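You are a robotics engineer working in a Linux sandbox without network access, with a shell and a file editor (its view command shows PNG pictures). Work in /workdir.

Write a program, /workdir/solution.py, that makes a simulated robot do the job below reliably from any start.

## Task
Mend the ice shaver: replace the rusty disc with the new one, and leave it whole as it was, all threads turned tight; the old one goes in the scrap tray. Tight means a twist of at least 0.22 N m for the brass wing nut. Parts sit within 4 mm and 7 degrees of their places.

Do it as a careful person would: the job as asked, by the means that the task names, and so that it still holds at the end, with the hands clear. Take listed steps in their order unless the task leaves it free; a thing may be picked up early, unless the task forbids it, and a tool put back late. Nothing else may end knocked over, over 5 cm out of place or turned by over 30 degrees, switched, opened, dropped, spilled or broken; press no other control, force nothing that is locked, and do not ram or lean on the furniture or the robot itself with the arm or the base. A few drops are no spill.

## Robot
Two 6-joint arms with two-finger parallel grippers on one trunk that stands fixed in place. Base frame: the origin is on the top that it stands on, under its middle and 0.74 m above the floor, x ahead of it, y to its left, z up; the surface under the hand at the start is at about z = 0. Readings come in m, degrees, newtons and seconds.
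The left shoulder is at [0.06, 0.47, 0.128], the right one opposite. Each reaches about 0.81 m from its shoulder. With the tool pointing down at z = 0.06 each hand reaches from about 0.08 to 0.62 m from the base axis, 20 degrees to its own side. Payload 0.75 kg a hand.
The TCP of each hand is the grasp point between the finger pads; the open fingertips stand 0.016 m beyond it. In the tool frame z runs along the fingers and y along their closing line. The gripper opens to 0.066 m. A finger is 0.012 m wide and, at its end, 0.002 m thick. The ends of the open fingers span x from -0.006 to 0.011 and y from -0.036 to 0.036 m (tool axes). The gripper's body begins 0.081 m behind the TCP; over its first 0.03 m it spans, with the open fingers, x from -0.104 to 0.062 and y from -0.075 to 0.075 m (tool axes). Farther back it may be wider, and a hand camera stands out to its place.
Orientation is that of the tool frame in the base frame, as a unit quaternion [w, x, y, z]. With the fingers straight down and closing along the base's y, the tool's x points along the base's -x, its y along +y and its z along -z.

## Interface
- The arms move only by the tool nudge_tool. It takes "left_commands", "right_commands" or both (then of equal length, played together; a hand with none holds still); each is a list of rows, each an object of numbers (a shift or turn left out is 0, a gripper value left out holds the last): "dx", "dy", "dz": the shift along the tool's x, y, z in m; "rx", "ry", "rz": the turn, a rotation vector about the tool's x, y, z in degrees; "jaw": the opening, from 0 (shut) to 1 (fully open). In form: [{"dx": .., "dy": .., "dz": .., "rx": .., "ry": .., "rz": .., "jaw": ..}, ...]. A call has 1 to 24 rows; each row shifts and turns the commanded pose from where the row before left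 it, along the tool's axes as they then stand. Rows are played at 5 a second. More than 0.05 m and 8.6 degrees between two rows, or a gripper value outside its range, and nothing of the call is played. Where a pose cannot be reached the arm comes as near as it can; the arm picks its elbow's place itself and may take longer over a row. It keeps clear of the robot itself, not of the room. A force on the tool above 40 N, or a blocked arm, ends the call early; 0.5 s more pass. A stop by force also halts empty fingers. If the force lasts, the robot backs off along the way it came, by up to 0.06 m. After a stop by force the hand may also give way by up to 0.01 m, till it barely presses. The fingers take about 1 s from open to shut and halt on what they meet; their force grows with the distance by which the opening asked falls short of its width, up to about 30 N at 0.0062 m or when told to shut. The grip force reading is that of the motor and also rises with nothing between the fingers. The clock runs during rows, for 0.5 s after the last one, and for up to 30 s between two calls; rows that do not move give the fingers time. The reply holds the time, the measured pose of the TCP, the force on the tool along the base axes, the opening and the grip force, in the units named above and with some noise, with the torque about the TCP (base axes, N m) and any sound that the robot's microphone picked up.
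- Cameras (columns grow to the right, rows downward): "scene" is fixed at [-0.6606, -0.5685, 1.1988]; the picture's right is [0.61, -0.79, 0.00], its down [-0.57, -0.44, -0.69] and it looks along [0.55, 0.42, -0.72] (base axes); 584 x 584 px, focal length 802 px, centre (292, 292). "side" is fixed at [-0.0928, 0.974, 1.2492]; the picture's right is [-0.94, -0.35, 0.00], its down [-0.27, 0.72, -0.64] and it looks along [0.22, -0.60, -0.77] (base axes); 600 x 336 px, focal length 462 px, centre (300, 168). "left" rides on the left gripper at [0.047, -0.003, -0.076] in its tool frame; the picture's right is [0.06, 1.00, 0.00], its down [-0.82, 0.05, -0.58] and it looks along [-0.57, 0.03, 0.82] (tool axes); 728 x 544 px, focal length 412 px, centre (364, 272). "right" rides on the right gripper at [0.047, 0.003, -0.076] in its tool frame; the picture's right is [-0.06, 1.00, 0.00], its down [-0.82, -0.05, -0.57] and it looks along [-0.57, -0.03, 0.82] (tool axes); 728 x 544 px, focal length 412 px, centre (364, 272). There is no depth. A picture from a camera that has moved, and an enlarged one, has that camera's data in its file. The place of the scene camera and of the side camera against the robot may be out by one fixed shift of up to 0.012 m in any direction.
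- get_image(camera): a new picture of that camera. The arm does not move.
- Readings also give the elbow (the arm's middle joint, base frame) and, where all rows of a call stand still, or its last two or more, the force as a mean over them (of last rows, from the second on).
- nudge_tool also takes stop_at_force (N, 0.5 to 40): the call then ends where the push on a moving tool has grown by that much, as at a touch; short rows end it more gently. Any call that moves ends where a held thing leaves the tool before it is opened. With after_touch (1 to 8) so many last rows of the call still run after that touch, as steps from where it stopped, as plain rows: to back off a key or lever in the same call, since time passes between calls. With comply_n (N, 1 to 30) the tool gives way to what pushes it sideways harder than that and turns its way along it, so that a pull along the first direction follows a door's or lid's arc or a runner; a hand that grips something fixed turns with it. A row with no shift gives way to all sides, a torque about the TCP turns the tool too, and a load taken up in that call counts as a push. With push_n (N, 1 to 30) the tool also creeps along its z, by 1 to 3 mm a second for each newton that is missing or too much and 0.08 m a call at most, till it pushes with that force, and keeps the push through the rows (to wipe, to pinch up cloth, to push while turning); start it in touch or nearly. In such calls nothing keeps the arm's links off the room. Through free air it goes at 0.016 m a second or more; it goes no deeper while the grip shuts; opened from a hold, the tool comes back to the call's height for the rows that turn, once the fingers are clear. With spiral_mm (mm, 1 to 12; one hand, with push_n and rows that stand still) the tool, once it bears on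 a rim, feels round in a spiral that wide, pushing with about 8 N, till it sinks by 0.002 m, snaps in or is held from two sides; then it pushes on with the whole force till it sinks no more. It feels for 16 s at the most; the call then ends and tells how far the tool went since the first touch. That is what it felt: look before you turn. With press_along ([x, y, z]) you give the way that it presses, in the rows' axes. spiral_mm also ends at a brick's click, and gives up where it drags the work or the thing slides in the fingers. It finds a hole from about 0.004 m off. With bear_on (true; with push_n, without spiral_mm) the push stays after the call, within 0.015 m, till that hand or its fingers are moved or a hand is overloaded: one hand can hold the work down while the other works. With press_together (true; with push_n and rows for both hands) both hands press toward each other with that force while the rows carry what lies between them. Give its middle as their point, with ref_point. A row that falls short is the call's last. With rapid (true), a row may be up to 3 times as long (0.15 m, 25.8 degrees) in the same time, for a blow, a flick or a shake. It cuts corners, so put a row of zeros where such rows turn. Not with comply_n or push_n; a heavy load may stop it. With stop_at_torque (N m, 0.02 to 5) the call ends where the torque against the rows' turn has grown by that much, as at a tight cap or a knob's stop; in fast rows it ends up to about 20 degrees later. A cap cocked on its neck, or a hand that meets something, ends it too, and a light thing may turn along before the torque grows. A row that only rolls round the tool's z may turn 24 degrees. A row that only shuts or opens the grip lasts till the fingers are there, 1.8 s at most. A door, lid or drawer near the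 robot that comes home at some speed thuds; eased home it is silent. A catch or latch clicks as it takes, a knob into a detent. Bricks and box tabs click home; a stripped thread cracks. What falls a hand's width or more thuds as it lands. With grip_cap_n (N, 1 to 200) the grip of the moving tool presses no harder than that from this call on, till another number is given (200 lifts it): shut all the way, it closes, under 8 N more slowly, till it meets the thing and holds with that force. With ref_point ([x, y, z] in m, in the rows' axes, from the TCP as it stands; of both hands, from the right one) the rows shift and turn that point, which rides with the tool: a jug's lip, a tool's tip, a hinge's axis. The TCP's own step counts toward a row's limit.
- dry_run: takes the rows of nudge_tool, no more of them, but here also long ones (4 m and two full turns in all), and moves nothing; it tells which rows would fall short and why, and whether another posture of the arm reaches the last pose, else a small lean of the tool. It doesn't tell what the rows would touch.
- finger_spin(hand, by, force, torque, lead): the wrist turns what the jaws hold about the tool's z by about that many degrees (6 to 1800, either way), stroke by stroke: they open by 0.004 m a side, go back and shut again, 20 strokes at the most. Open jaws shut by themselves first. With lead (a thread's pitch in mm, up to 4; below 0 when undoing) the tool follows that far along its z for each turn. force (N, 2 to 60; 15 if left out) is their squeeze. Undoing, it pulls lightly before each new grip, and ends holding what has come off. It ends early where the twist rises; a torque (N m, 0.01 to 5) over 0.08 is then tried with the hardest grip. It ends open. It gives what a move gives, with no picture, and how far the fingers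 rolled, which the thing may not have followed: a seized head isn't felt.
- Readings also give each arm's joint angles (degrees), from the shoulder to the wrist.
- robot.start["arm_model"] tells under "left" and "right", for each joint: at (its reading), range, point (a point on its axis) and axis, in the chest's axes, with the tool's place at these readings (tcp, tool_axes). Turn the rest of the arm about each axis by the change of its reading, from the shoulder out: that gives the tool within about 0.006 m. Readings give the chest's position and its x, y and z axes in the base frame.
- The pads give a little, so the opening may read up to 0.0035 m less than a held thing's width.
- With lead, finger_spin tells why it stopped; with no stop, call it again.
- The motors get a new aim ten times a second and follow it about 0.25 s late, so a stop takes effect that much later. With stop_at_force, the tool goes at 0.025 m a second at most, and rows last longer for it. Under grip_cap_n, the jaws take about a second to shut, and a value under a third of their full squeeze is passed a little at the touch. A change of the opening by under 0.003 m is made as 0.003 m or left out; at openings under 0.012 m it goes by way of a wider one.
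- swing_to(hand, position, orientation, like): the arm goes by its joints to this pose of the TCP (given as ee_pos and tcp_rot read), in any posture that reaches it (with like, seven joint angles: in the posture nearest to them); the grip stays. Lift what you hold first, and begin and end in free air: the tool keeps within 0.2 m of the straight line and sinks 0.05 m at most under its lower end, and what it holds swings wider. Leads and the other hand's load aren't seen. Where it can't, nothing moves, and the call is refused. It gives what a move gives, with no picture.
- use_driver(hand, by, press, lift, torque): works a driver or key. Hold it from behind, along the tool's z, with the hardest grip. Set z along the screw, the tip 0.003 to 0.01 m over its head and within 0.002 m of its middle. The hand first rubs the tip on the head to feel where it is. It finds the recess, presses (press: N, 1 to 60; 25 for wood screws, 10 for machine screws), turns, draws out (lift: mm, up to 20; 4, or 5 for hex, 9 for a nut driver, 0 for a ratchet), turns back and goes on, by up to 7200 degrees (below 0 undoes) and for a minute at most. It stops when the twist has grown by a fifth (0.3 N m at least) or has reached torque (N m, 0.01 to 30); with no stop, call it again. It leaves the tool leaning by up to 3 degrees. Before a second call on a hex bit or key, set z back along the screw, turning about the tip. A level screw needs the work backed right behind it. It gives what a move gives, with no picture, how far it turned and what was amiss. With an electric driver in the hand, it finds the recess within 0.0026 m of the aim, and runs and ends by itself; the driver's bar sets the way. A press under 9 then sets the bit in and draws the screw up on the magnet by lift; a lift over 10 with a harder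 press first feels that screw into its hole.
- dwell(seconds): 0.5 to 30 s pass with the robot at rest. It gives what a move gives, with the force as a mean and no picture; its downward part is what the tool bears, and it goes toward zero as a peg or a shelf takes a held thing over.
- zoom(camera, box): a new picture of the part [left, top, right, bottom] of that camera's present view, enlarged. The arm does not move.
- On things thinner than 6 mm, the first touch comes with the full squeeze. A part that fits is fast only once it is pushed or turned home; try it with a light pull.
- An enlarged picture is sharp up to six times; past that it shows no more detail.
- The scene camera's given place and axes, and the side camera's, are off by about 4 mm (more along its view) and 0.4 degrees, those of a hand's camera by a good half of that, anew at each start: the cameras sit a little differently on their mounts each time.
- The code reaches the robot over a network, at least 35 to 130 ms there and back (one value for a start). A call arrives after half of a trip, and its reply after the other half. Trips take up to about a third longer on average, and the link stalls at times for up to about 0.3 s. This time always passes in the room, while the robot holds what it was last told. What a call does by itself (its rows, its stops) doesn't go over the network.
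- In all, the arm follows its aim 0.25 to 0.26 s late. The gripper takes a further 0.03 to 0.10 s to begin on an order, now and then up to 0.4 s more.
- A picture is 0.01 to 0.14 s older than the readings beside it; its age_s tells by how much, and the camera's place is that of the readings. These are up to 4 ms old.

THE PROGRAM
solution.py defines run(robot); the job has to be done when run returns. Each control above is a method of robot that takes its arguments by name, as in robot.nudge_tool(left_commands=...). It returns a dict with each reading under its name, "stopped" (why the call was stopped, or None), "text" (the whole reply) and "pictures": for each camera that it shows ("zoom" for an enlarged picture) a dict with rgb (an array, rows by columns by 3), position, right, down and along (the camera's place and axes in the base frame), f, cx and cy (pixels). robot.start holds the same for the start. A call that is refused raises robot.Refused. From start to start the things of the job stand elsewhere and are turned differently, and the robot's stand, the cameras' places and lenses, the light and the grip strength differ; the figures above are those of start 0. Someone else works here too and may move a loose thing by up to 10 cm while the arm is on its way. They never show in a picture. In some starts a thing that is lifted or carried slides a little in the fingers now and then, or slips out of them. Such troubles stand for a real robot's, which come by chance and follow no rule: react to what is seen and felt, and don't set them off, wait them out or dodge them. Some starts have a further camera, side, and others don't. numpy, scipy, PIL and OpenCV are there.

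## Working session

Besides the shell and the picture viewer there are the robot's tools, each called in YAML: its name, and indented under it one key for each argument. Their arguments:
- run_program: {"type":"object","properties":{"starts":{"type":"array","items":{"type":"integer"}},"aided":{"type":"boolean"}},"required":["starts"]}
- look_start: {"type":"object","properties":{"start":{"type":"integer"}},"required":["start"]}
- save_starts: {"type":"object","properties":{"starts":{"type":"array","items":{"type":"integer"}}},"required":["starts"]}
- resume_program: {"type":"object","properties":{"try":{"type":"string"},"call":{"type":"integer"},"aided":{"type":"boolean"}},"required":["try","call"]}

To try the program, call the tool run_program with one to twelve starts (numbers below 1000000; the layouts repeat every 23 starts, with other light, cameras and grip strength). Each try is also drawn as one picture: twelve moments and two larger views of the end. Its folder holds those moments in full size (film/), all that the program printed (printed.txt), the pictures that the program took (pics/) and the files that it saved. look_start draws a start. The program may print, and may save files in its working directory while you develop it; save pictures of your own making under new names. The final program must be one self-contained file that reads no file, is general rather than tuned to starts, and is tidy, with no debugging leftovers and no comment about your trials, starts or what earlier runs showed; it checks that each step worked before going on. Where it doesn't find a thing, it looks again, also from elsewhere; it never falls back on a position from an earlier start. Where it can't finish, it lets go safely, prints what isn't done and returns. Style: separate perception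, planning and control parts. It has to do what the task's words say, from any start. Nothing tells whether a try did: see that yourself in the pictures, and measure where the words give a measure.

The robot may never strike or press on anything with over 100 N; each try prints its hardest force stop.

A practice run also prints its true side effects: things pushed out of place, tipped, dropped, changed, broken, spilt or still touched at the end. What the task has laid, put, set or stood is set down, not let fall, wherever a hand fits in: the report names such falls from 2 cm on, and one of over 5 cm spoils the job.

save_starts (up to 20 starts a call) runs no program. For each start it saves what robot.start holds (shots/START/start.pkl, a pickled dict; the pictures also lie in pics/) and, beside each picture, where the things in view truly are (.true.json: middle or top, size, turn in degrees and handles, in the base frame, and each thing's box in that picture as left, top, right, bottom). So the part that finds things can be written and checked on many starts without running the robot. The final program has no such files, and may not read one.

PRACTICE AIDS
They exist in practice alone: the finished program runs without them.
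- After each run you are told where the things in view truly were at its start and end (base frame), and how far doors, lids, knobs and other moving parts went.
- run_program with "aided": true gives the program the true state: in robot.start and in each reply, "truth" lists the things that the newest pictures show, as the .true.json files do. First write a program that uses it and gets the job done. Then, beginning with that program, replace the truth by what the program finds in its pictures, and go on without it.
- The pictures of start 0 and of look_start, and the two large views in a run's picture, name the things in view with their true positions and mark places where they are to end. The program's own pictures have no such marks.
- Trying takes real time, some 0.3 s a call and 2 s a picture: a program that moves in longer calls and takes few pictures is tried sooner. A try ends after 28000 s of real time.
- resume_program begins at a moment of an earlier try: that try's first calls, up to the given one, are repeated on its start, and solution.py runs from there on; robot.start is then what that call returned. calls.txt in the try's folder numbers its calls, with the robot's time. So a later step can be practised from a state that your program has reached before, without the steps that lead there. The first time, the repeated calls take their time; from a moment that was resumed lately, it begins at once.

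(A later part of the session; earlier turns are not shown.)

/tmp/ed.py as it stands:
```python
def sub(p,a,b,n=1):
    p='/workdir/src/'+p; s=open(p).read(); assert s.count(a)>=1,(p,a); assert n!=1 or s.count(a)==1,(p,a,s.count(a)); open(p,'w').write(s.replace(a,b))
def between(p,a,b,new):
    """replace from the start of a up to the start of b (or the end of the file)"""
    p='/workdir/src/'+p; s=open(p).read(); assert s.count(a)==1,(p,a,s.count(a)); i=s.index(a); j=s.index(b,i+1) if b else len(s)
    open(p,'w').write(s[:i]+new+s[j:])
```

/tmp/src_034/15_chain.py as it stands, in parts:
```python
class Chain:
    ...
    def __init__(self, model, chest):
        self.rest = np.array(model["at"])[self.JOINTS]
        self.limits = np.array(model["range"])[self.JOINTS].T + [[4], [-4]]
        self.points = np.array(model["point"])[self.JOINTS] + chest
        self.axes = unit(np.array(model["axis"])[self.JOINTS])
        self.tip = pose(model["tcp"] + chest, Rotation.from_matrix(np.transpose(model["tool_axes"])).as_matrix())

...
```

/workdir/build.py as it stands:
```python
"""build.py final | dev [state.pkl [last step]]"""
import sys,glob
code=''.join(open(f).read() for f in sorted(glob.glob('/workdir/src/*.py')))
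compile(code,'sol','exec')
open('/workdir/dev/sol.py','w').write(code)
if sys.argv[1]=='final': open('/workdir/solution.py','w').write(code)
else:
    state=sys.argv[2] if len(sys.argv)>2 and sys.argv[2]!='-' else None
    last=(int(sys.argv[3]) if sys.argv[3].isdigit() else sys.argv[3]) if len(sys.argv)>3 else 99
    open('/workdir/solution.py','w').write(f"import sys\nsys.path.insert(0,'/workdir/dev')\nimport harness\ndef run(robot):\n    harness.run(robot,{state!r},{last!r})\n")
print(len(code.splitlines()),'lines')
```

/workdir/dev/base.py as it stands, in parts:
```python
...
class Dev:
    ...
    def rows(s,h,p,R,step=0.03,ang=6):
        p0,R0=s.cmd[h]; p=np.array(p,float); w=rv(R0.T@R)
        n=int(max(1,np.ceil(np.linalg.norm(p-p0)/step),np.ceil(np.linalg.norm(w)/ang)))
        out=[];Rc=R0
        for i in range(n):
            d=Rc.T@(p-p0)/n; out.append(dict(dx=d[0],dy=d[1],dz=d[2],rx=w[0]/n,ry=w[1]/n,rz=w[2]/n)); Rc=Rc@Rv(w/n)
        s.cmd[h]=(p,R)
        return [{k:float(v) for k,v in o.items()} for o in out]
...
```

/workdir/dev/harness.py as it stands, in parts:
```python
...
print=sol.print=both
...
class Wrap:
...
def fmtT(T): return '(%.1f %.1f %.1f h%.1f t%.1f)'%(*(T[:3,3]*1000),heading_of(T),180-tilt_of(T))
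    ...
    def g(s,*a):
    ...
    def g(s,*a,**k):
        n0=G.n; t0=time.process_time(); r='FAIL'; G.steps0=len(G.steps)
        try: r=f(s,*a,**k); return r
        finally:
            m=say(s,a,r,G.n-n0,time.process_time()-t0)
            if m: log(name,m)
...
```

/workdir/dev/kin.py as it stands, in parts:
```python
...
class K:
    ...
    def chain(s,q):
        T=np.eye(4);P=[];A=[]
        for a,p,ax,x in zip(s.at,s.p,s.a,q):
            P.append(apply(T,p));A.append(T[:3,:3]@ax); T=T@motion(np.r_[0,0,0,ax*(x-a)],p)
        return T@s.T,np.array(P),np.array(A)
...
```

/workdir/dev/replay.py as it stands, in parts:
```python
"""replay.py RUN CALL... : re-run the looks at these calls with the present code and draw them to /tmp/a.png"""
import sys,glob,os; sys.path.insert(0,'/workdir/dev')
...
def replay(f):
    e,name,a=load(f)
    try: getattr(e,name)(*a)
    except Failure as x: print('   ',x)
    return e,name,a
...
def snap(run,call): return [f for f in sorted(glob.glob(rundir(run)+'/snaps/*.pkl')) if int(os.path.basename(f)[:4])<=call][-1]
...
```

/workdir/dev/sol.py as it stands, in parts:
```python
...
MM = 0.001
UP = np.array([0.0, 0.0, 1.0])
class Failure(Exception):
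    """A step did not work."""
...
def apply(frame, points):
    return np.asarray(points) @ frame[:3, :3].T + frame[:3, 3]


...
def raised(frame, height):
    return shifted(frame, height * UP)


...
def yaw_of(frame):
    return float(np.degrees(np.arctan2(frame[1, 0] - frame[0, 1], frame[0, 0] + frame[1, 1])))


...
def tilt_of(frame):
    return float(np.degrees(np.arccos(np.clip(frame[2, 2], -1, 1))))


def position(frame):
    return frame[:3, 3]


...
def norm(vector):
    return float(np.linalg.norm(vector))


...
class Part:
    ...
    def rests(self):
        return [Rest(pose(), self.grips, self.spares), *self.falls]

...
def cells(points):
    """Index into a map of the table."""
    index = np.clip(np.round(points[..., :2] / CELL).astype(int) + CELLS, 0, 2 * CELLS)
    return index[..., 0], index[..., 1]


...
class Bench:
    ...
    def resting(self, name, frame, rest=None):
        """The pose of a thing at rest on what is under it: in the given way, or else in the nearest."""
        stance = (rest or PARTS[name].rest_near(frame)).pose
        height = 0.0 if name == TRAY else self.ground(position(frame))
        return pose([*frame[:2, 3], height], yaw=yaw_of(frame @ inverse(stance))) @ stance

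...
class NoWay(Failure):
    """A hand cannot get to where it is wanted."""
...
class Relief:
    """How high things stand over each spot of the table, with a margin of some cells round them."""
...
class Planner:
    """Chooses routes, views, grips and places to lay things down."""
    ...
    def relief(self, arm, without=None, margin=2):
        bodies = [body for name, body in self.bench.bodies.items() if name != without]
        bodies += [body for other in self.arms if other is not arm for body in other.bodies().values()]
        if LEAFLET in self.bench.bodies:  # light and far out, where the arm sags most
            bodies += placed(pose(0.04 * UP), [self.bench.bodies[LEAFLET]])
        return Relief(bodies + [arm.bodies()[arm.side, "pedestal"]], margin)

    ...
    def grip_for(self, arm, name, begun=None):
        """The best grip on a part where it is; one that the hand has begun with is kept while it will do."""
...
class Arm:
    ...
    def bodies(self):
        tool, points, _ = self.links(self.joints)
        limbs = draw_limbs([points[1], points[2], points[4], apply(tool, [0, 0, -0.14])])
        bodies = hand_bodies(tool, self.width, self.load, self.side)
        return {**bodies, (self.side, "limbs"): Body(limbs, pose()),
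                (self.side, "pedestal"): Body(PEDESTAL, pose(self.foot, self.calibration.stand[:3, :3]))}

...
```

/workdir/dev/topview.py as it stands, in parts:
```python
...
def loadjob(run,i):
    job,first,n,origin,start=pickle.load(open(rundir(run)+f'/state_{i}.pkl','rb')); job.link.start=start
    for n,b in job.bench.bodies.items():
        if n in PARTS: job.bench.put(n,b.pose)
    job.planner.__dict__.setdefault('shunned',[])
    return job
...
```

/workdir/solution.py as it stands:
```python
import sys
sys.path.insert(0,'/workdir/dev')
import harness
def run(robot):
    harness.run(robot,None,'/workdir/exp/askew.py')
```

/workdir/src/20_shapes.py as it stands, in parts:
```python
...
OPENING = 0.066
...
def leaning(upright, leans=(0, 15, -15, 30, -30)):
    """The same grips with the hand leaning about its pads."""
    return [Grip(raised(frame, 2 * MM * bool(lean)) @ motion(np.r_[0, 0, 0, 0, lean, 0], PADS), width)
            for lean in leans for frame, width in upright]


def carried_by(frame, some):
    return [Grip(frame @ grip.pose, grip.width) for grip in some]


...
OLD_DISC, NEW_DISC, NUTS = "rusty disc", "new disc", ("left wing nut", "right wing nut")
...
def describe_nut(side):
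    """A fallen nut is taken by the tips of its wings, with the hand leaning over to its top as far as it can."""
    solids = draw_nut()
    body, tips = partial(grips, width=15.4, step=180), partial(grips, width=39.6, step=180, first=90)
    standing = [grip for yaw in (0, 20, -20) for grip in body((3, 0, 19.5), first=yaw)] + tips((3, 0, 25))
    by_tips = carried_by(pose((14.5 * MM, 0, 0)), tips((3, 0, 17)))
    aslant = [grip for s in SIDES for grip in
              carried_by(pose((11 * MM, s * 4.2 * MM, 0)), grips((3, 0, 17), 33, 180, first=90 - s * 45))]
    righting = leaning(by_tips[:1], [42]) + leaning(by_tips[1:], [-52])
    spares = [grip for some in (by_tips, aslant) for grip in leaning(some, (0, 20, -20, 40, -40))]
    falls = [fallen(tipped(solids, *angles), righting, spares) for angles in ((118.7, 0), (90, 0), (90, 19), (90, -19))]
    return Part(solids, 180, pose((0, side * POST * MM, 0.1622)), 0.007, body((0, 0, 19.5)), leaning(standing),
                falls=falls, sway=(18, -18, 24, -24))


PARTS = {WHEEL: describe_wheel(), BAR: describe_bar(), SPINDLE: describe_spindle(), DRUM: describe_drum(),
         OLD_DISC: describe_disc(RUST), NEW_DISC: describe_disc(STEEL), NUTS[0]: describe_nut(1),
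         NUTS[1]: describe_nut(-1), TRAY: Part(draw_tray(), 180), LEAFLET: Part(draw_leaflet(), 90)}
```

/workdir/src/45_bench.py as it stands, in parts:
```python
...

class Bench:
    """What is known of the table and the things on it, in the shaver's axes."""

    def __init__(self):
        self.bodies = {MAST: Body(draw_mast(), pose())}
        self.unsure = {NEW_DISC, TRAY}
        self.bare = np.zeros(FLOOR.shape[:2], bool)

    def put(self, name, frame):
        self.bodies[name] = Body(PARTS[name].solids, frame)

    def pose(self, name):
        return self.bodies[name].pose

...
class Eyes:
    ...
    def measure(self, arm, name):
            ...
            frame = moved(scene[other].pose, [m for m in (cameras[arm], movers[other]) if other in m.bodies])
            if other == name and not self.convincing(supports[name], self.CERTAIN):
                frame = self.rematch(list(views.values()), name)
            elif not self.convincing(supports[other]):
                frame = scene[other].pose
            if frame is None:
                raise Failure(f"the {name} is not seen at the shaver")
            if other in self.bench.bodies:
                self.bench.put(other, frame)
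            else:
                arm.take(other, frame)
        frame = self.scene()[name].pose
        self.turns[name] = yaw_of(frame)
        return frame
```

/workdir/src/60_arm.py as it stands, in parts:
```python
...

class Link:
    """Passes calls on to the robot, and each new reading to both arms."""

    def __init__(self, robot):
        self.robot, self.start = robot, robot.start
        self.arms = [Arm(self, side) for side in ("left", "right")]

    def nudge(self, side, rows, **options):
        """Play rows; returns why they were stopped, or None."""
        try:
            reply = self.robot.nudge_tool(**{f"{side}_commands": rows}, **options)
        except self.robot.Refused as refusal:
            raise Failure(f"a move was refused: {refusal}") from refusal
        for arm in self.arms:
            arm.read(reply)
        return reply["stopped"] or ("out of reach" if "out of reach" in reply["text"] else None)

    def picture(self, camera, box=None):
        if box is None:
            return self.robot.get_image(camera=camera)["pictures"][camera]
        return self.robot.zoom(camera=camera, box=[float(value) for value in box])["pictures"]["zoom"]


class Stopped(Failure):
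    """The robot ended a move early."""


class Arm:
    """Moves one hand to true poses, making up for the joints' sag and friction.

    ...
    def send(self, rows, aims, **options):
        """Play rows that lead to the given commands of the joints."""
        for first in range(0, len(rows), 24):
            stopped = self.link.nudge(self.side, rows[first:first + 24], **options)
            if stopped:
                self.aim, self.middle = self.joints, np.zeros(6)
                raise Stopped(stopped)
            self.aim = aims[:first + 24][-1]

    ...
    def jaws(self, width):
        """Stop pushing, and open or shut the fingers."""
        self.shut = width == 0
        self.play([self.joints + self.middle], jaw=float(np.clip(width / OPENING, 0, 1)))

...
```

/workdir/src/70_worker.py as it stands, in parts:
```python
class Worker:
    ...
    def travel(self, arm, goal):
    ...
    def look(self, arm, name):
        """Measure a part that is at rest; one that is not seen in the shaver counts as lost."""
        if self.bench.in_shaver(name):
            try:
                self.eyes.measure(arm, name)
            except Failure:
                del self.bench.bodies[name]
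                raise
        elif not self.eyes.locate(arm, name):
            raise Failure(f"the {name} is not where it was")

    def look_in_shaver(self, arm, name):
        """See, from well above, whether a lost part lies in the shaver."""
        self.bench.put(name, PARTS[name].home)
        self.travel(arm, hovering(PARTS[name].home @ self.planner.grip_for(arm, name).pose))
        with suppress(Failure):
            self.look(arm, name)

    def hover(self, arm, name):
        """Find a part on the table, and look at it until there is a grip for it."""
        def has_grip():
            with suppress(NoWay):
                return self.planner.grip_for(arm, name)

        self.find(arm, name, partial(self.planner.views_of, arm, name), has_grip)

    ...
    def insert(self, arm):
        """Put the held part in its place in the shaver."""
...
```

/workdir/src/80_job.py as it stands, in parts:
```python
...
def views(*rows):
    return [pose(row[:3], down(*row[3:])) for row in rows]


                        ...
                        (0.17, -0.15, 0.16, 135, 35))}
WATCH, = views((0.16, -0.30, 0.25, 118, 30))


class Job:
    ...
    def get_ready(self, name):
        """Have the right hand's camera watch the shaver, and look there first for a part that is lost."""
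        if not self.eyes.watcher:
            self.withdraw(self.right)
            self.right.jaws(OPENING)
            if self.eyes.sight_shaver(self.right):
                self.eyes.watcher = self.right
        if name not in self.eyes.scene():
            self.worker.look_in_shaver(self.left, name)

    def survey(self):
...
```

```bash
cd /workdir; python3 - <<'E'
import sys; sys.path.insert(0,'/tmp')
from ed import *
sub('15_chain.py','''.T + [[4], [-4]]
''','''.T + [[4], [-4]]
        self.limits[0, 2] = 30  # the elbow stays bent, as a stretched arm is hard to steer
''')
sub('60_arm.py','''        """Play rows; returns why they were stopped, or None."""''','''        """Play rows; returns the failure that ended them early, or None."""''')
sub('60_arm.py','''        return reply["stopped"] or ("out of reach" if "out of reach" in reply["text"] else None)
''','''        if reply["stopped"]:
            return Stopped(reply["stopped"])
        return NoWay(f"the {side} hand fell short") if "out of reach" in reply["text"] else None
''')
sub('60_arm.py','''            stopped = self.link.nudge(self.side, rows[first:first + 24], **options)
            if stopped:
                self.aim, self.middle = self.joints, np.zeros(6)
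                raise Stopped(stopped)
''','''            failure = self.link.nudge(self.side, rows[first:first + 24], **options)
            if failure:
                self.aim, self.middle = self.joints, np.zeros(6)
                raise failure
''')
sub('60_arm.py','''class Stopped(Failure):
    """The robot ended a move early."""


''','')
sub('60_arm.py','''class Link:
''','''class Stopped(Failure):
    """The robot ended a move early."""


class Link:
''')
sub('20_shapes.py','''    spares = [grip for some in (by_tips, aslant) for grip in leaning(some, (0, 20, -20, 40, -40))]
''','''    spares = [grip for some in (by_tips, aslant) for grip in leaning(some, (0, 20, -20, 40, -40))]
    spares += carried_by(pose(4.5 * MM * UP), spares)
''')
sub('45_bench.py','''class Bench:
''','''def trued(name, frame):
    """A measured pose; that of a nut on its stud is set upright."""
    middle = apply(frame, 0.011 * UP) - position(PARTS[name].home)
    if name in NUTS and norm(middle[:2]) < 4 * MM and tilt_of(frame) < 25:
        return raised(PARTS[name].home, middle[2] - 0.011) @ pose(yaw=yaw_of(frame))
    return frame


class Bench:
''')
sub('45_bench.py','self.bench.put(other, frame)','self.bench.put(other, trued(other, frame))')
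between('70_worker.py','    def look_in_shaver(','    def hover(','')
sub('80_job.py','''            self.worker.look_in_shaver(self.left, name)
''','''            self.left.jaws(OPENING)
            self.worker.travel(self.left, OVERHEAD)
            self.bench.put(name, PARTS[name].home)
            with suppress(Failure):
                self.worker.look(self.left, name)
''')
sub('80_job.py','''WATCH, = views((0.16, -0.30, 0.25, 118, 30))
''','''WATCH, OVERHEAD = views((0.16, -0.30, 0.25, 118, 30), (0.0, 0.03, 0.29, -90, 0))
''')
sub('70_worker.py','''                raise Failure(f"the {name} is not where it was")''' if False else '''    def hover(self, arm, name):''','''    def hover(self, arm, name):''')
E
python3 build.py dev >/dev/null; cat dev/mc.py
```

```text
import sys; sys.path.insert(0,'/workdir/dev')
from topview import *
import collections
def cases(runs,per,seed=0):
    rng=np.random.default_rng(seed)
    for run in runs:
        for st,name in((11,NEW_DISC),(12,DRUM),(13,SPINDLE),(14,BAR),(15,NUTS[0]),(16,NUTS[1]),(17,WHEEL)):
            job=loadjob(run,st); P=job.bench.pose(name); arm=job.left
            rel=job.planner.relief(arm,without=name); under=footprint(name); n=0
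            for _ in range(400):
                a=rng.uniform(0,360); Q=shifted(P,turn(a*UP)[:,0]*rng.uniform(0.05,0.1))
                pts=apply(Q,under)
                if (rel.heights[cells(pts)]>=0).any() or apply(inverse(arm.calibration.stand),pts)[:,0].min()<-0.08: continue
                job.bench.put(name,Q); n+=1
                yield run,job,name,rel
                if n>=per: break
RUNS=['023_start%d'%k for k in(2,5,7,8,9,10,11)]
if __name__=='__main__':
    res=collections.defaultdict(collections.Counter); tmax=0
    for run,job,name,rel in cases(sys.argv[1:] or RUNS,12):
        arm=job.left; part=PARTS[name]; P=job.bench.pose(name); t=time.time()
        try:
            g=job.planner.grip_for(arm,name)
            k='proper' if any(g is x for x in part.grips) else 'lean%.0f w%.0f'%(180-tilt_of(g.pose),g.width*1000)
            try: job.planner.route(arm,hovering(P@g.pose))
            except NoWay: k='noroute'; print('noroute',run,name,fmt(inverse(arm.calibration.stand)@P),'r %.3f'%norm(position(P)-arm.foot))
        except NoWay:
            k='none'; print(run,name,fmt(P),'r %.3f'%norm(position(P)-arm.foot))
        tmax=max(tmax,time.time()-t); res[name][k]+=1
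    for n,c in res.items(): print(n,dict(c))
    print(tmax)
```

```bash
cd /workdir; cat > dev/mcn.py <<'E'
import sys; sys.path.insert(0,'/workdir/dev')
from topview import *
import collections
rng=np.random.default_rng(0); ims=[]
for run in sys.argv[1:]:
    job=loadjob(run,5); name=NUTS[0]; part=PARTS[name]
    for a in job.link.arms: a.chain.limits[0,2]=30
    del job.bench.bodies[name]; rel=job.planner.relief(job.left,margin=0); res=collections.Counter()
    im=np.full((700,700,3),255,np.uint8); px=lambda p:(int(350+p[0]*1100),int(350-p[1]*1100))
    for p in FLOOR[rel.heights>=0]: cv2.circle(im,px(p),2,(200,200,200),-1)
    low=Relief([b for n,b in job.bench.bodies.items() if n not in(SHAVER,*STACK[:3],OLD_DISC)],1)
    for k in range(130):
        p=np.r_[rng.normal(0,.11,2),0]+[0,rng.choice([-.078,.078]),0]
        if p[0]<-.2 or low.heights[cells(p)]>0 or norm(p-job.left.foot)<.11: continue
        rest=part.rests[rng.choice([0,1,1,2])]
        job.bench.put(name,job.bench.resting(name,pose(p,yaw=rng.uniform(0,360))@rest.pose,rest)); kind='none'
        for arm in job.link.arms:
            try: g=job.planner.grip_for(arm,name); kind=arm.side; break
            except NoWay: pass
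        res[kind]+=1; cv2.circle(im,px(p),4,{'left':(0,160,0),'right':(255,0,0),'none':(0,0,255)}[kind],-1)
    print(run,dict(res)); cv2.imwrite('/tmp/m_%s.png'%run[-3:],im)
E
(python3 dev/mcn.py 035_start215 & python3 dev/mcn.py 035_start216; wait); python3 - <<'E'
import cv2,numpy as np
cv2.imwrite('/tmp/a.png',np.hstack([cv2.imread('/tmp/m_%d.png'%k) for k in(215,216)]))
import sys; sys.path.insert(0,'/workdir/dev')
from replay import *
e,name,a=replay(snap('035_start215',457)); pl=Planner(e.bench,e.link.arms)
try: g=pl.grip_for(a[0],a[1]); print(fmtT(e.bench.pose(a[1])@g.pose),g.width)
except NoWay as x: print(x)
E
```

```text
0: 035_start216 {'none': 39, 'left': 71, 'right': 4}
0: 035_start215 {'none': 39, 'left': 68, 'right': 8}
457:   [ 457     0] locate l left wing nut True (197.2 71.1 12.9 y50.0 t118.8) true(204 78 -6 y-128 t126) err(-0.5 0.6 -3.4 y-2) | lnut 0.83/62 0.3s
457: (207.8 73.8 22.2 h-85.1 t0.1) 0.033
```

View /tmp/a.png

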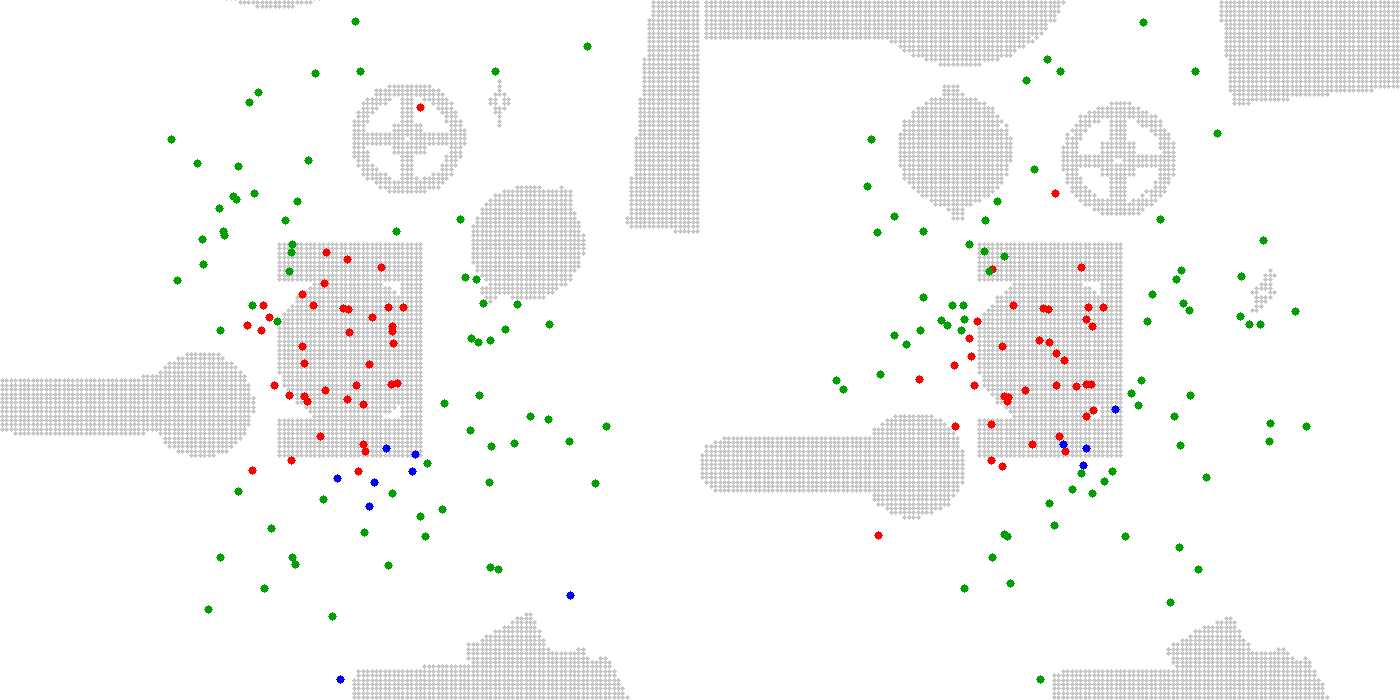

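```bash
cd /workdir && ls && wc -l src/*.py && python3 build.py dev && python3 dev/lint.py | head -40
```

```text
build.py
dev
exp
lg
pics
runs
shots
solution.py
src
start0
tools
    28 src/00_head.py
   198 src/10_geom.py
    49 src/15_chain.py
   263 src/20_shapes.py
   378 src/30_vision.py
    75 src/40_calib.py
   313 src/45_bench.py
   268 src/50_plan.py
   234 src/60_arm.py
   394 src/70_worker.py
   216 src/80_job.py
  2416 total
2416 lines
long lines: [270, 360, 389, 396, 909, 957, 1081, 1177, 1520, 1710]
```

```bash
cd /workdir && cat src/00_head.py src/10_geom.py src/15_chain.py src/20_shapes.py
```

```text
"""Replace the rusty disc of a hand-cranked ice shaver.

The left hand takes the shaver apart, lays the parts out on the table, fits the
new disc and builds everything up again; the right hand bins the old disc.
The arms' readings are too coarse for these fits, so each grip and each fit is
guided by the hand's camera: drawings of the parts are matched to its pictures.

Sections: geometry, drawings, perception, planning, control, the job.
Lengths are in metres, angles in degrees, and a pose is a 4 x 4 matrix.
"""
import copy
from collections import namedtuple
from contextlib import suppress
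from dataclasses import dataclass
from functools import cache, partial
from itertools import islice, permutations, product

import cv2
import numpy as np
from scipy.spatial import ConvexHull
from scipy.spatial.transform import Rotation

MM = 0.001
UP = np.array([0.0, 0.0, 1.0])


class Failure(Exception):
    """A step did not work."""


# =============================================================================
# Geometry
# =============================================================================

def turn(vector):
    """Rotation matrix of a rotation vector."""
    return cv2.Rodrigues(np.radians(np.asarray(vector, float)))[0]


def turn_vector(matrix):
    return Rotation.from_matrix(matrix).as_rotvec(degrees=True)


def pose(position=(0, 0, 0), rotation=None, yaw=0.0):
    result = np.eye(4)
    result[:3, :3] = turn(yaw * UP) if rotation is None else rotation
    result[:3, 3] = position
    return result


def down(yaw, lean=0.0):
    """The tool pointing down, or leaning, with its camera looking along yaw."""
    return turn(yaw * UP) @ turn([0, -lean, 0]) @ np.diag([-1.0, 1, -1])


def inverse(frame):
    return pose(-frame[:3, :3].T @ frame[:3, 3], frame[:3, :3].T)


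def apply(frame, points):
    return np.asarray(points) @ frame[:3, :3].T + frame[:3, 3]


def shifted(frame, offset):
    return pose(offset) @ frame


def raised(frame, height):
    return shifted(frame, height * UP)


def motion(twist, pivot):
    """The rigid motion that turns by twist[3:] about pivot and shifts by twist[:3]."""
    rotation = turn(twist[3:])
    return pose(pivot + twist[:3] - rotation @ pivot, rotation)


def difference(goal, frame):
    """Shift and turn, along the world's axes, that take frame to goal."""
    return np.r_[goal[:3, 3] - frame[:3, 3], turn_vector(goal[:3, :3] @ frame[:3, :3].T)]


def yaw_of(frame):
    return float(np.degrees(np.arctan2(frame[1, 0] - frame[0, 1], frame[0, 0] + frame[1, 1])))


def heading_of(tool):
    return yaw_of(tool @ np.diag([-1, 1, -1, 1]))


def tilt_of(frame):
    return float(np.degrees(np.arccos(np.clip(frame[2, 2], -1, 1))))


def position(frame):
    return frame[:3, 3]


def height_of(frame):
    return float(frame[2, 3])


def wrap(angle, period=360.0):
    return (angle + period / 2) % period - period / 2


def norm(vector):
    return float(np.linalg.norm(vector))


def unit(vectors):
    return vectors / np.maximum(np.linalg.norm(vectors, axis=-1, keepdims=True), 1e-12)


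def grid(centre, reach, step):
    """Points on a level square grid, within reach of centre."""
    ticks = np.arange(-int(reach / step), int(reach / step) + 1) * step
    offsets = np.stack(np.meshgrid(ticks, ticks, 0.0), -1).reshape(-1, 3)
    return centre + offsets[np.linalg.norm(offsets, axis=1) <= reach * 1.01]


def sample_segments(starts, ends, spacing):
    """Points and directions at about even spacing along straight segments."""
    spans = ends - starts
    counts = np.maximum(1, np.round(np.linalg.norm(spans, axis=1) / spacing)).astype(int)
    index = np.repeat(np.arange(len(counts)), counts)
    rank = np.arange(counts.sum()) - np.repeat(np.cumsum(counts) - counts, counts)
    share = (rank + 0.5) / counts[index]
    return starts[index] + share[:, None] * spans[index], unit(spans)[index]


class Hull:
    """A convex solid, given by its corners."""

    def __init__(self, corners, material, trust=1.0):
        self.corners = np.asarray(corners, float)
        self.material, self.trust = material, trust
        hull = ConvexHull(self.corners)
        self.planes = hull.equations[np.unique(hull.equations.round(5), axis=0, return_index=True)[1]]
        pairs = set()
        for facet, neighbours in enumerate(hull.neighbors):
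            for corner, other in enumerate(neighbours):
                if hull.equations[facet, :3] @ hull.equations[other, :3] < 0.99:
                    pairs.add(tuple(sorted(np.delete(hull.simplices[facet], corner))))
        self.pairs = np.array(sorted(pairs))
        self.centre = (self.corners.min(0) + self.corners.max(0)) / 2
        self.radius = np.linalg.norm(self.corners - self.centre, axis=1).max()

    def edges(self, eye, spacing):
        return sample_segments(self.corners[self.pairs[:, 0]], self.corners[self.pairs[:, 1]], spacing)

    def hit(self, eye, rays):
        """Distance to the solid along each ray (inf for a miss) and the normal there."""
        slope = rays @ self.planes[:, :3].T + 1e-15
        reach = -(self.planes[:, :3] @ eye + self.planes[:, 3]) / slope
        entries = np.where(slope < 0, reach, -np.inf)
        entry, leave = entries.max(1), np.where(slope > 0, reach, np.inf).min(1)
        return np.where((entry < leave) & (entry > 0), entry, np.inf), self.planes[entries.argmax(1), :3]


class Tube:
    """An upright cylinder, optionally bored, and optionally slotted along x."""

    def __init__(self, outer, low, high, material, inner=0.0, at=(0, 0), slot=0.0, trust=1.0):
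        self.outer, self.inner, self.low, self.high, self.slot = outer, inner, low, high, slot
        self.material, self.trust = material, trust
        self.at = np.array([at[0], at[1], 0.0])
        self.centre = self.at + UP * (low + high) / 2
        self.radius = np.hypot(outer, (high - low) / 2)
        ring = np.radians(np.arange(0, 360, 22.5))
        self.corners = self.at + np.array([[outer * np.cos(a), outer * np.sin(a), z]
                                           for a in ring for z in (low, high)])

    def edges(self, eye, spacing):
        points, tangents, starts, ends = [], [], [], []
        for radius in (self.outer, self.inner)[:1 + (self.inner > 0)]:
            count = max(12, int(2 * np.pi * radius / spacing))
            angle = (np.arange(count) + 0.5) * 2 * np.pi / count
            angle = angle[np.abs(radius * np.sin(angle)) >= self.slot / 2]
            for z in (self.low, self.high):
                points.append(np.c_[radius * np.cos(angle), radius * np.sin(angle), np.full(len(angle), z)])
                tangents.append(np.c_[-np.sin(angle), np.cos(angle), 0 * angle])
        x, y, _ = eye - self.at
        if np.hypot(x, y) > self.outer * 1.02:
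            for side in (-1, 1):
                angle = np.arctan2(y, x) + side * np.arccos(self.outer / np.hypot(x, y))
                rim = (self.outer + 2e-5) * np.array([np.cos(angle), np.sin(angle), 0])
                if abs(rim[1]) >= self.slot / 2:
                    starts.append(rim + self.low * UP)
                    ends.append(rim + self.high * UP)
        if self.slot:
            near, far = (np.sqrt(r ** 2 - self.slot ** 2 / 4) for r in (self.inner, self.outer))
            for sx in (-1, 1):
                for sy in (-1, 1):
                    face = [[sx * r, sy * self.slot / 2, z] for r, z in
                            ((near, self.low), (far, self.low), (far, self.high), (near, self.high))]
                    starts += face
                    ends += face[1:] + face[:1]
        if starts:
            straight = sample_segments(np.array(starts), np.array(ends), spacing)
            points.append(straight[0])
            tangents.append(straight[1])
        return np.vstack(points) + self.at, np.vstack(tangents)

    def hit(self, eye, rays):
        eye = eye - self.at
        flat = (rays[:, :2] ** 2).sum(1) + 1e-15
        middle = -(rays[:, :2] @ eye[:2]) / flat
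        miss = eye[:2] @ eye[:2] - middle ** 2 * flat
        with np.errstate(invalid="ignore"):
            options = [(np.where(rays[:, 2] < 0, self.high, self.low) - eye[2]) / (rays[:, 2] + 1e-15),
                       middle - np.sqrt((self.outer ** 2 - miss) / flat),
                       middle + np.sqrt((self.inner ** 2 - miss) / flat)]
            if self.slot:
                options.append((np.sign(rays[:, 1]) * self.slot / 2 - eye[1]) / (rays[:, 1] + 1e-15))
            reach = np.array(options)
            spots = eye + reach[..., None] * rays
            radius = np.hypot(spots[..., 0], spots[..., 1])
            solid = ((reach > 0) & (radius < self.outer + 1e-7) & (radius > self.inner - 1e-7)
                     & (spots[..., 2] > self.low - 1e-7) & (spots[..., 2] < self.high + 1e-7)
                     & (np.abs(spots[..., 1]) > self.slot / 2 - 1e-7))
        reach = np.where(solid, reach, np.inf)
        face, each = reach.argmin(0), np.arange(len(rays))
        outward = unit(np.nan_to_num(spots[face, each]) * [1, 1, 0])
        normals = np.array([-np.sign(rays) * UP, outward, -outward, -np.sign(rays) * [0, 1, 0]])
        return reach[face, each], normals[face, each]


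class Chain:
    """The six joints of an arm, as the robot itself reckons them."""

    JOINTS = [0, 1, 3, 4, 5, 6]

    def __init__(self, model, chest):
        self.rest = np.array(model["at"])[self.JOINTS]
        self.limits = np.array(model["range"])[self.JOINTS].T + [[4], [-4]]
        self.limits[0, 2] = 30  # the elbow stays bent, as a stretched arm is hard to steer
        self.points = np.array(model["point"])[self.JOINTS] + chest
        self.axes = unit(np.array(model["axis"])[self.JOINTS])
        self.tip = pose(model["tcp"] + chest, Rotation.from_matrix(np.transpose(model["tool_axes"])).as_matrix())

    def links(self, joints):
        """The tool's pose, and a point on each joint's axis with that axis."""
        frame, points, axes = np.eye(4), [], []
        for point, axis, angle in zip(self.points, self.axes, joints - self.rest):
            points.append(apply(frame, point))
            axes.append(frame[:3, :3] @ axis)
            frame = frame @ motion(np.r_[0, 0, 0, axis * angle], point)
        return frame @ self.tip, np.array(points), np.array(axes)

    def tool(self, joints):
        return self.links(joints)[0]


WEIGHTS = np.repeat([1 / MM, 1.0], 3)


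def twists(points, axes, at):
    """The shift of a point and the turn, per degree of each joint."""
    return np.r_[np.radians(np.cross(axes, at - points)).T, axes.T]


def solve_joints(links, goal, joints, limits=(-np.inf, np.inf)):
    """The joint angles near the given ones that reach goal; at a limit, the lean gives way."""
    for _ in range(20):
        tool, points, axes = links(joints)
        matrix, miss = WEIGHTS[:, None] * twists(points, axes, tool[:3, 3]), WEIGHTS * difference(goal, tool)
        free = np.ones(6, bool)
        for _ in range(2):
            step = np.linalg.solve(matrix.T @ matrix * np.outer(free, free) + 1e-3 * np.eye(6), free * (matrix.T @ miss))
            free &= ~((joints <= limits[0]) & (step < 0) | (joints >= limits[1]) & (step > 0))
        joints = np.clip(joints + step / max(1, np.abs(step).max() / 25), *limits)
        if np.abs(step).max() < 0.02:
            break
    return joints


# =============================================================================
# Drawings of the things and of the robot
# =============================================================================

WOOD, RED, DARK, WHITE, STEEL, BRASS, RUST, BROWN, HOLE, GREEN, FINGER = range(11)
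COLOURS = np.array([(195, 155, 95), (145, 28, 28), (45, 43, 42), (190, 185, 170), (150, 148, 142),
                    (190, 150, 35), (120, 80, 55), (85, 40, 20), (0, 0, 0), (50, 125, 80), (18, 17, 15)], float)

# Mean and spread of log(red / green), log(green / blue) and log(green), against the table's wood.
TINTS = {WOOD: ((0, 0, -0.15), (0.05, 0.06, 0.4)), RED: ((1.0, -0.25, -1.2), (0.27, 0.14, 0.6)),
         DARK: ((-0.14, -0.32, -1.5), (0.12, 0.13, 0.4)), WHITE: ((-0.16, -0.35, 0.1), (0.06, 0.07, 0.45)),
         STEEL: ((-0.16, -0.35, 0), (0.06, 0.07, 0.45)), BRASS: ((0.2, 0.75, -0.7), (0.3, 0.25, 0.9)),
         RUST: ((0.35, 0.04, -0.85), (0.08, 0.13, 0.45)), GREEN: ((-0.65, -0.1, -0.3), (0.08, 0.08, 0.45))}


def expected_contrast():
    """Direction of the colour change between two materials; zero where gloss makes it unsure."""
    table = unit(COLOURS[None] - COLOURS[:, None])
    unsure = [(STEEL, WHITE), (BRASS, WOOD), (STEEL, BRASS), (DARK, FINGER), (DARK, BROWN), (RED, BROWN)]
    for one, other in unsure + [(HOLE, material) for material in range(len(COLOURS))]:
        table[one, other] = table[other, one] = 0
    for grey in (STEEL, WHITE):
        table[WOOD, grey] = unit(np.array([-0.6, -0.1, 0.8]))
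        table[grey, WOOD] = -table[WOOD, grey]
    return table


def expected_clarity():
    """How far an edge between two materials can be relied on."""
    table = 1 - 0.6 * np.eye(len(COLOURS))
    table[FINGER, FINGER] = 0
    table[FINGER, DARK] = table[DARK, FINGER] = 0.3
    return table


CONTRAST, CLARITY = expected_contrast(), expected_clarity()


def box(xs, ys, zs, material, trust=1.0):
    return Hull([(x, y, z) for x in xs for y in ys for z in zs], material, trust)


def block(xs, ys, zs, material, trust=1.0):
    """A box, in millimetres."""
    return box(*(np.array(span) * MM for span in (xs, ys, zs)), material, trust)


def lathe(outer, low, high, material, inner=0.0, at=(0, 0), slot=0.0, trust=1.0):
    """A tube, in millimetres."""
    return Tube(outer * MM, low * MM, high * MM, material, inner * MM, np.array(at) * MM, slot * MM, trust)


SIDES = (-1, 1)
POST = 78
TRAY_FLOOR = 4 * MM


def draw_frame():
    solids = [block((46.1, 64.3), (-65, 65), (0, 5.8), RED), lathe(66, 70.5, 81.5, RED, inner=44.1),
              lathe(60.1, 81.5, 93.9, RED, inner=51.9, slot=18), lathe(44, 52, 70.4, STEEL, trust=0)]
    for s in SIDES:
        solids += [block((-64.5, 64.5), (s * 65, s * 97.7), (0, 6), RED),
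                   block((-13.5, 13.5), (s * 64, s * 89.9), (6, 81.2), RED),
                   lathe(8.8, 81.2, 150, RED, at=(0, s * POST)), lathe(3.7, 150, 166.5, STEEL, at=(0, s * POST)),
                   lathe(3, 166.5, 169.2, STEEL, at=(0, s * POST))]
        solids += [lathe(4.5, 6, 6.5, STEEL, at=(t * 47.5, s * 81.5)) for t in SIDES]
    return solids


def draw_disc(material):
    solids = [lathe(50, 0, 4, material), lathe(8, 4, 17.2, material)]
    solids += [block((s * 49, s * 60), (-5.7, 5.7), (0, 4), material) for s in SIDES]
    blade = block((12.9, 41), (3.9, 5.9), (3, 4.1), HOLE).corners
    return solids + [Hull(blade @ turn((9.35 + angle) * UP).T, HOLE) for angle in range(0, 360, 60)]


def draw_drum():
    return [lathe(50.1, 0, 51.8, WHITE, inner=46)] + [
        lathe(50.2, z - 0.9, z + 0.9, DARK, inner=49) for z in (15, 37)]


def draw_spindle():
    solids = [lathe(44.6, 9, 13, STEEL), lathe(6, 13, 93, STEEL), block((-3.55, 3.55), (-3.55, 3.55), (93, 108.9), STEEL)]
    return solids + [lathe(2, 0, 9, STEEL, at=turn(angle * UP)[:2, 0] * 30, trust=0) for angle in range(0, 360, 90)]


def draw_bar():
    return [block((-13.9, 13.9), (-91.9, 91.9), (0, 11.9), RED), lathe(12.6, 11.9, 26.1, BRASS, inner=7.3)] + [
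        lathe(4.8, 11.8, 12, HOLE, at=(0, s * POST)) for s in SIDES]


def draw_nut():
    wing = [(6, 1.9), (16.85, 7.75), (19.8, 15.35), (16.9, 22.4), (11.05, 21.6), (6, 9)]
    return [lathe(8.1, 0, 10.7, BRASS, inner=4.8)] + [
        Hull(np.array([(t * 1.7, s * y, z) for y, z in wing for t in SIDES]) * MM, BRASS) for s in SIDES]


def draw_wheel():
    solids = [lathe(49.9, 2, 11.4, DARK, inner=40.3), lathe(7.8, 11.4, 38.5, BROWN, at=(0, -41.9), trust=0.3)]
    for s in SIDES:
        solids += [block((s * 4.45, s * 13.5), (-13.5, 13.5), (0, 17.6), DARK),
                   block((-4.45, 4.45), (s * 4.45, s * 13.5), (0, 17.6), DARK),
                   block((s * 13.5, s * 41), (-4.5, 4.5), (4, 9.2), DARK),
                   block((-4.5, 4.5), (s * 13.5, s * 41), (4, 9.2), DARK)]
    return solids


def draw_finger(side):
    """One finger in the tool's axes, with the jaws shut."""
    blade = [(x, y, z) for x, z in ((8.4, 16.1), (-1.7, 16.0)) for y in (0, 1.5)]
    blade += [(x, y, z) for x, z in ((20.5, -45.2), (-23.6, -45.8)) for y in (6.07, 29)]
    root = [(x, y, z) for y in (5.5, 24) for x, z in ((25, -45), (30, -49), (32, -57), (30, -72), (-17, -72), (-17, -45))]
    return [Hull(np.array(corners) * [1, side, 1] * MM, FINGER, trust) for corners, trust in ((blade, 1), (root, 0))]


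def draw_tray():
    solids = [block((-72, 72), (-77, 77), (0, TRAY_FLOOR / MM), GREEN, trust=0)]
    for s in SIDES:
        solids += [block((s * 72, s * 75), (-70, 70), (0, 22), GREEN), block((-65, 65), (s * 77, s * 80), (0, 22), GREEN)]
    return solids


def draw_leaflet():
    def prism(section, half, trust):
        return Hull(np.array([(x, s * half, z) for x, z in section for s in SIDES]) * MM, WHITE, trust)
    return [prism([(-96, 1), (-95, 0), (57, 264), (58, 263)], 210, 1), prism([(-94, 0), (96, 0), (57, 258)], 205, 0)]


def draw_mast():
    """The camera mast, in the base frame."""
    pole = [lathe(24, z, z + 1, DARK, at=(x, 0)).corners for x, z in ((-3, 80), (-168, 580))]
    return [lathe(46, 0, 45, STEEL, trust=0), lathe(36, 45, 90, DARK, trust=0), Hull(np.vstack(pole), DARK, 0)]


def draw_limbs(joints):
    """An arm's links, between the given points."""
    knob = block((-28, 28), (-28, 28), (-28, 28), DARK).corners
    return [Hull(np.vstack([knob + one, knob + other]), DARK, 0) for one, other in zip(joints, joints[1:])]


FRAME = draw_frame()
FINGERS = {side: draw_finger(side) for side in SIDES}
PALM = [block((-25, 25), (-75, 75), (-110, -79), DARK, 0), block((-104, -25), (-32, 32), (-120, -81), DARK, 0),
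        block((25, 63), (-20, 20), (-110, -72), DARK, 0)]
PEDESTAL = [lathe(106, 0, 90, DARK, trust=0), lathe(62, 90, 160, DARK, trust=0),
            block((-230, 0), (-80, 80), (0, 97), DARK, trust=0)]  # as wide as the robot keeps clear of it

HEADING = -90  # of the hand while it works on the shaver
STROKE = (-135, 45)  # the headings between which it turns a nut
PADS = np.array([3, 0, 12]) * MM  # where the fingers hold a part, in the tool's axes
OPENING = 0.066
PITCH = 1.2 * MM

Grip = namedtuple("Grip", "pose width")
Rest = namedtuple("Rest", "pose grips spares")  # a way to lie on the table; spare grips only do to lay a part elsewhere


def grips(spot, width, step, first=0):
    """Grips from above, every step degrees round a part, the best first; spot is the tool's place at heading 0."""
    turns = sorted(wrap(np.arange(0, 360, step)), key=lambda angle: (abs(wrap(angle, 180)), abs(angle)))
    return [Grip(pose(yaw=HEADING + first + angle) @ pose(np.array(spot) * MM, down(0)), width * MM) for angle in turns]


def leaning(upright, leans=(0, 15, -15, 30, -30)):
    """The same grips with the hand leaning about its pads."""
    return [Grip(raised(frame, 2 * MM * bool(lean)) @ motion(np.r_[0, 0, 0, 0, lean, 0], PADS), width)
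            for lean in leans for frame, width in upright]


def carried_by(frame, some):
    return [Grip(frame @ grip.pose, grip.width) for grip in some]


def tipped(solids, angle, roll=0):
    """The pose of a part that touches the table, turned about its z by roll and then about its y."""
    rotation = turn([0, angle, 0]) @ turn(roll * UP)
    return pose(-min((solid.corners @ rotation[2]).min() for solid in solids) * UP, rotation)


def fallen(frame, righting, spares):
    """A rest other than upright, from grips that are given in the table's axes."""
    return Rest(frame, carried_by(inverse(frame), righting), carried_by(inverse(frame), spares))


@dataclass
class Part:
    solids: list
    period: float  # the span of turns in which it looks different
    home: np.ndarray = None  # its pose in the shaver
    entry: float = None  # its height over home where it comes free
    grips: list = ()  # those with which it can be fitted
    spares: list = ()
    mate: str = None  # the loose part that it has to meet on its way home
    gate: float = None  # the height by which it has met its mate
    falls: list = ()  # the rests in which it may end after a slip
    sway: tuple = ()  # tilts from which it rocks back upright

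    @property
    def rests(self):
        return [Rest(pose(), self.grips, self.spares), *self.falls]

    @property
    def stances(self):
        """The poses in which it may be let go on the table, the best first."""
        return [pose(), *(tipped(self.solids, angle) for angle in self.sway), *(rest.pose for rest in self.falls)]

    def rest_near(self, frame):
        return max(self.rests, key=lambda rest: rest.pose[2, :3] @ frame[2, :3])


WHEEL, BAR, SPINDLE, DRUM = "hand wheel", "cross bar", "press spindle", "ice drum"
OLD_DISC, NEW_DISC, NUTS = "rusty disc", "new disc", ("left wing nut", "right wing nut")
SHAVER, TRAY, LEAFLET, MAST = "shaver's frame", "scrap tray", "leaflet", "mast"
STACK = (DRUM, SPINDLE, BAR, *NUTS, WHEEL)  # what lies over the disc, from the bottom up


def describe_wheel():
    hub = partial(grips, (3, 0, 28), 26.4)
    return Part(draw_wheel(), 360, pose(0.185 * UP), 0.016, hub(360), leaning(hub(90)), SPINDLE, 0.009)


def describe_bar():
    middle = grips((3, 0, 19.5), 27.7, 180)
    along = [grip for y in (0, 20, -20, 40, -40) for grip in carried_by(pose((0, y * MM, 0)), leaning(middle))]
    return Part(draw_bar(), 180, pose(0.150 * UP), 0.051, middle, along, SPINDLE, 0.027)


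def describe_spindle():
    square = grips((3, 0, 111.5), 7.5, 90)
    return Part(draw_spindle(), 90, pose(0.092 * UP), 0.046, square, leaning(square), DRUM, 0.028)


def describe_drum():
    wall = grips((3, 48.2, 50), 2.5, 15)
    return Part(draw_drum(), 15, pose(0.086 * UP), 0.008, wall, leaning(wall + grips((3, -48.2, 50), 2.5, 15)))


def describe_disc(material):
    boss = grips((3, 0, 23.5), 15.4, 15)
    return Part(draw_disc(material), 180, pose(0.082 * UP), 0.012, boss, leaning(boss))


def describe_nut(side):
    """A fallen nut is taken by the tips of its wings, with the hand leaning over to its top as far as it can."""
    solids = draw_nut()
    body, tips = partial(grips, width=15.4, step=180), partial(grips, width=39.6, step=180, first=90)
    standing = [grip for yaw in (0, 20, -20) for grip in body((3, 0, 19.5), first=yaw)] + tips((3, 0, 25))
    by_tips = carried_by(pose((14.5 * MM, 0, 0)), tips((3, 0, 17)))
    aslant = [grip for s in SIDES for grip in
              carried_by(pose((11 * MM, s * 4.2 * MM, 0)), grips((3, 0, 17), 33, 180, first=90 - s * 45))]
    righting = leaning(by_tips[:1], [42]) + leaning(by_tips[1:], [-52])
    spares = [grip for some in (by_tips, aslant) for grip in leaning(some, (0, 20, -20, 40, -40))]
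    spares += carried_by(pose(4.5 * MM * UP), spares)
    falls = [fallen(tipped(solids, *angles), righting, spares) for angles in ((118.7, 0), (90, 0), (90, 19), (90, -19))]
    return Part(solids, 180, pose((0, side * POST * MM, 0.1622)), 0.007, body((0, 0, 19.5)), leaning(standing),
                falls=falls, sway=(18, -18, 24, -24))


PARTS = {WHEEL: describe_wheel(), BAR: describe_bar(), SPINDLE: describe_spindle(), DRUM: describe_drum(),
         OLD_DISC: describe_disc(RUST), NEW_DISC: describe_disc(STEEL), NUTS[0]: describe_nut(1),
         NUTS[1]: describe_nut(-1), TRAY: Part(draw_tray(), 180), LEAFLET: Part(draw_leaflet(), 90)}
```

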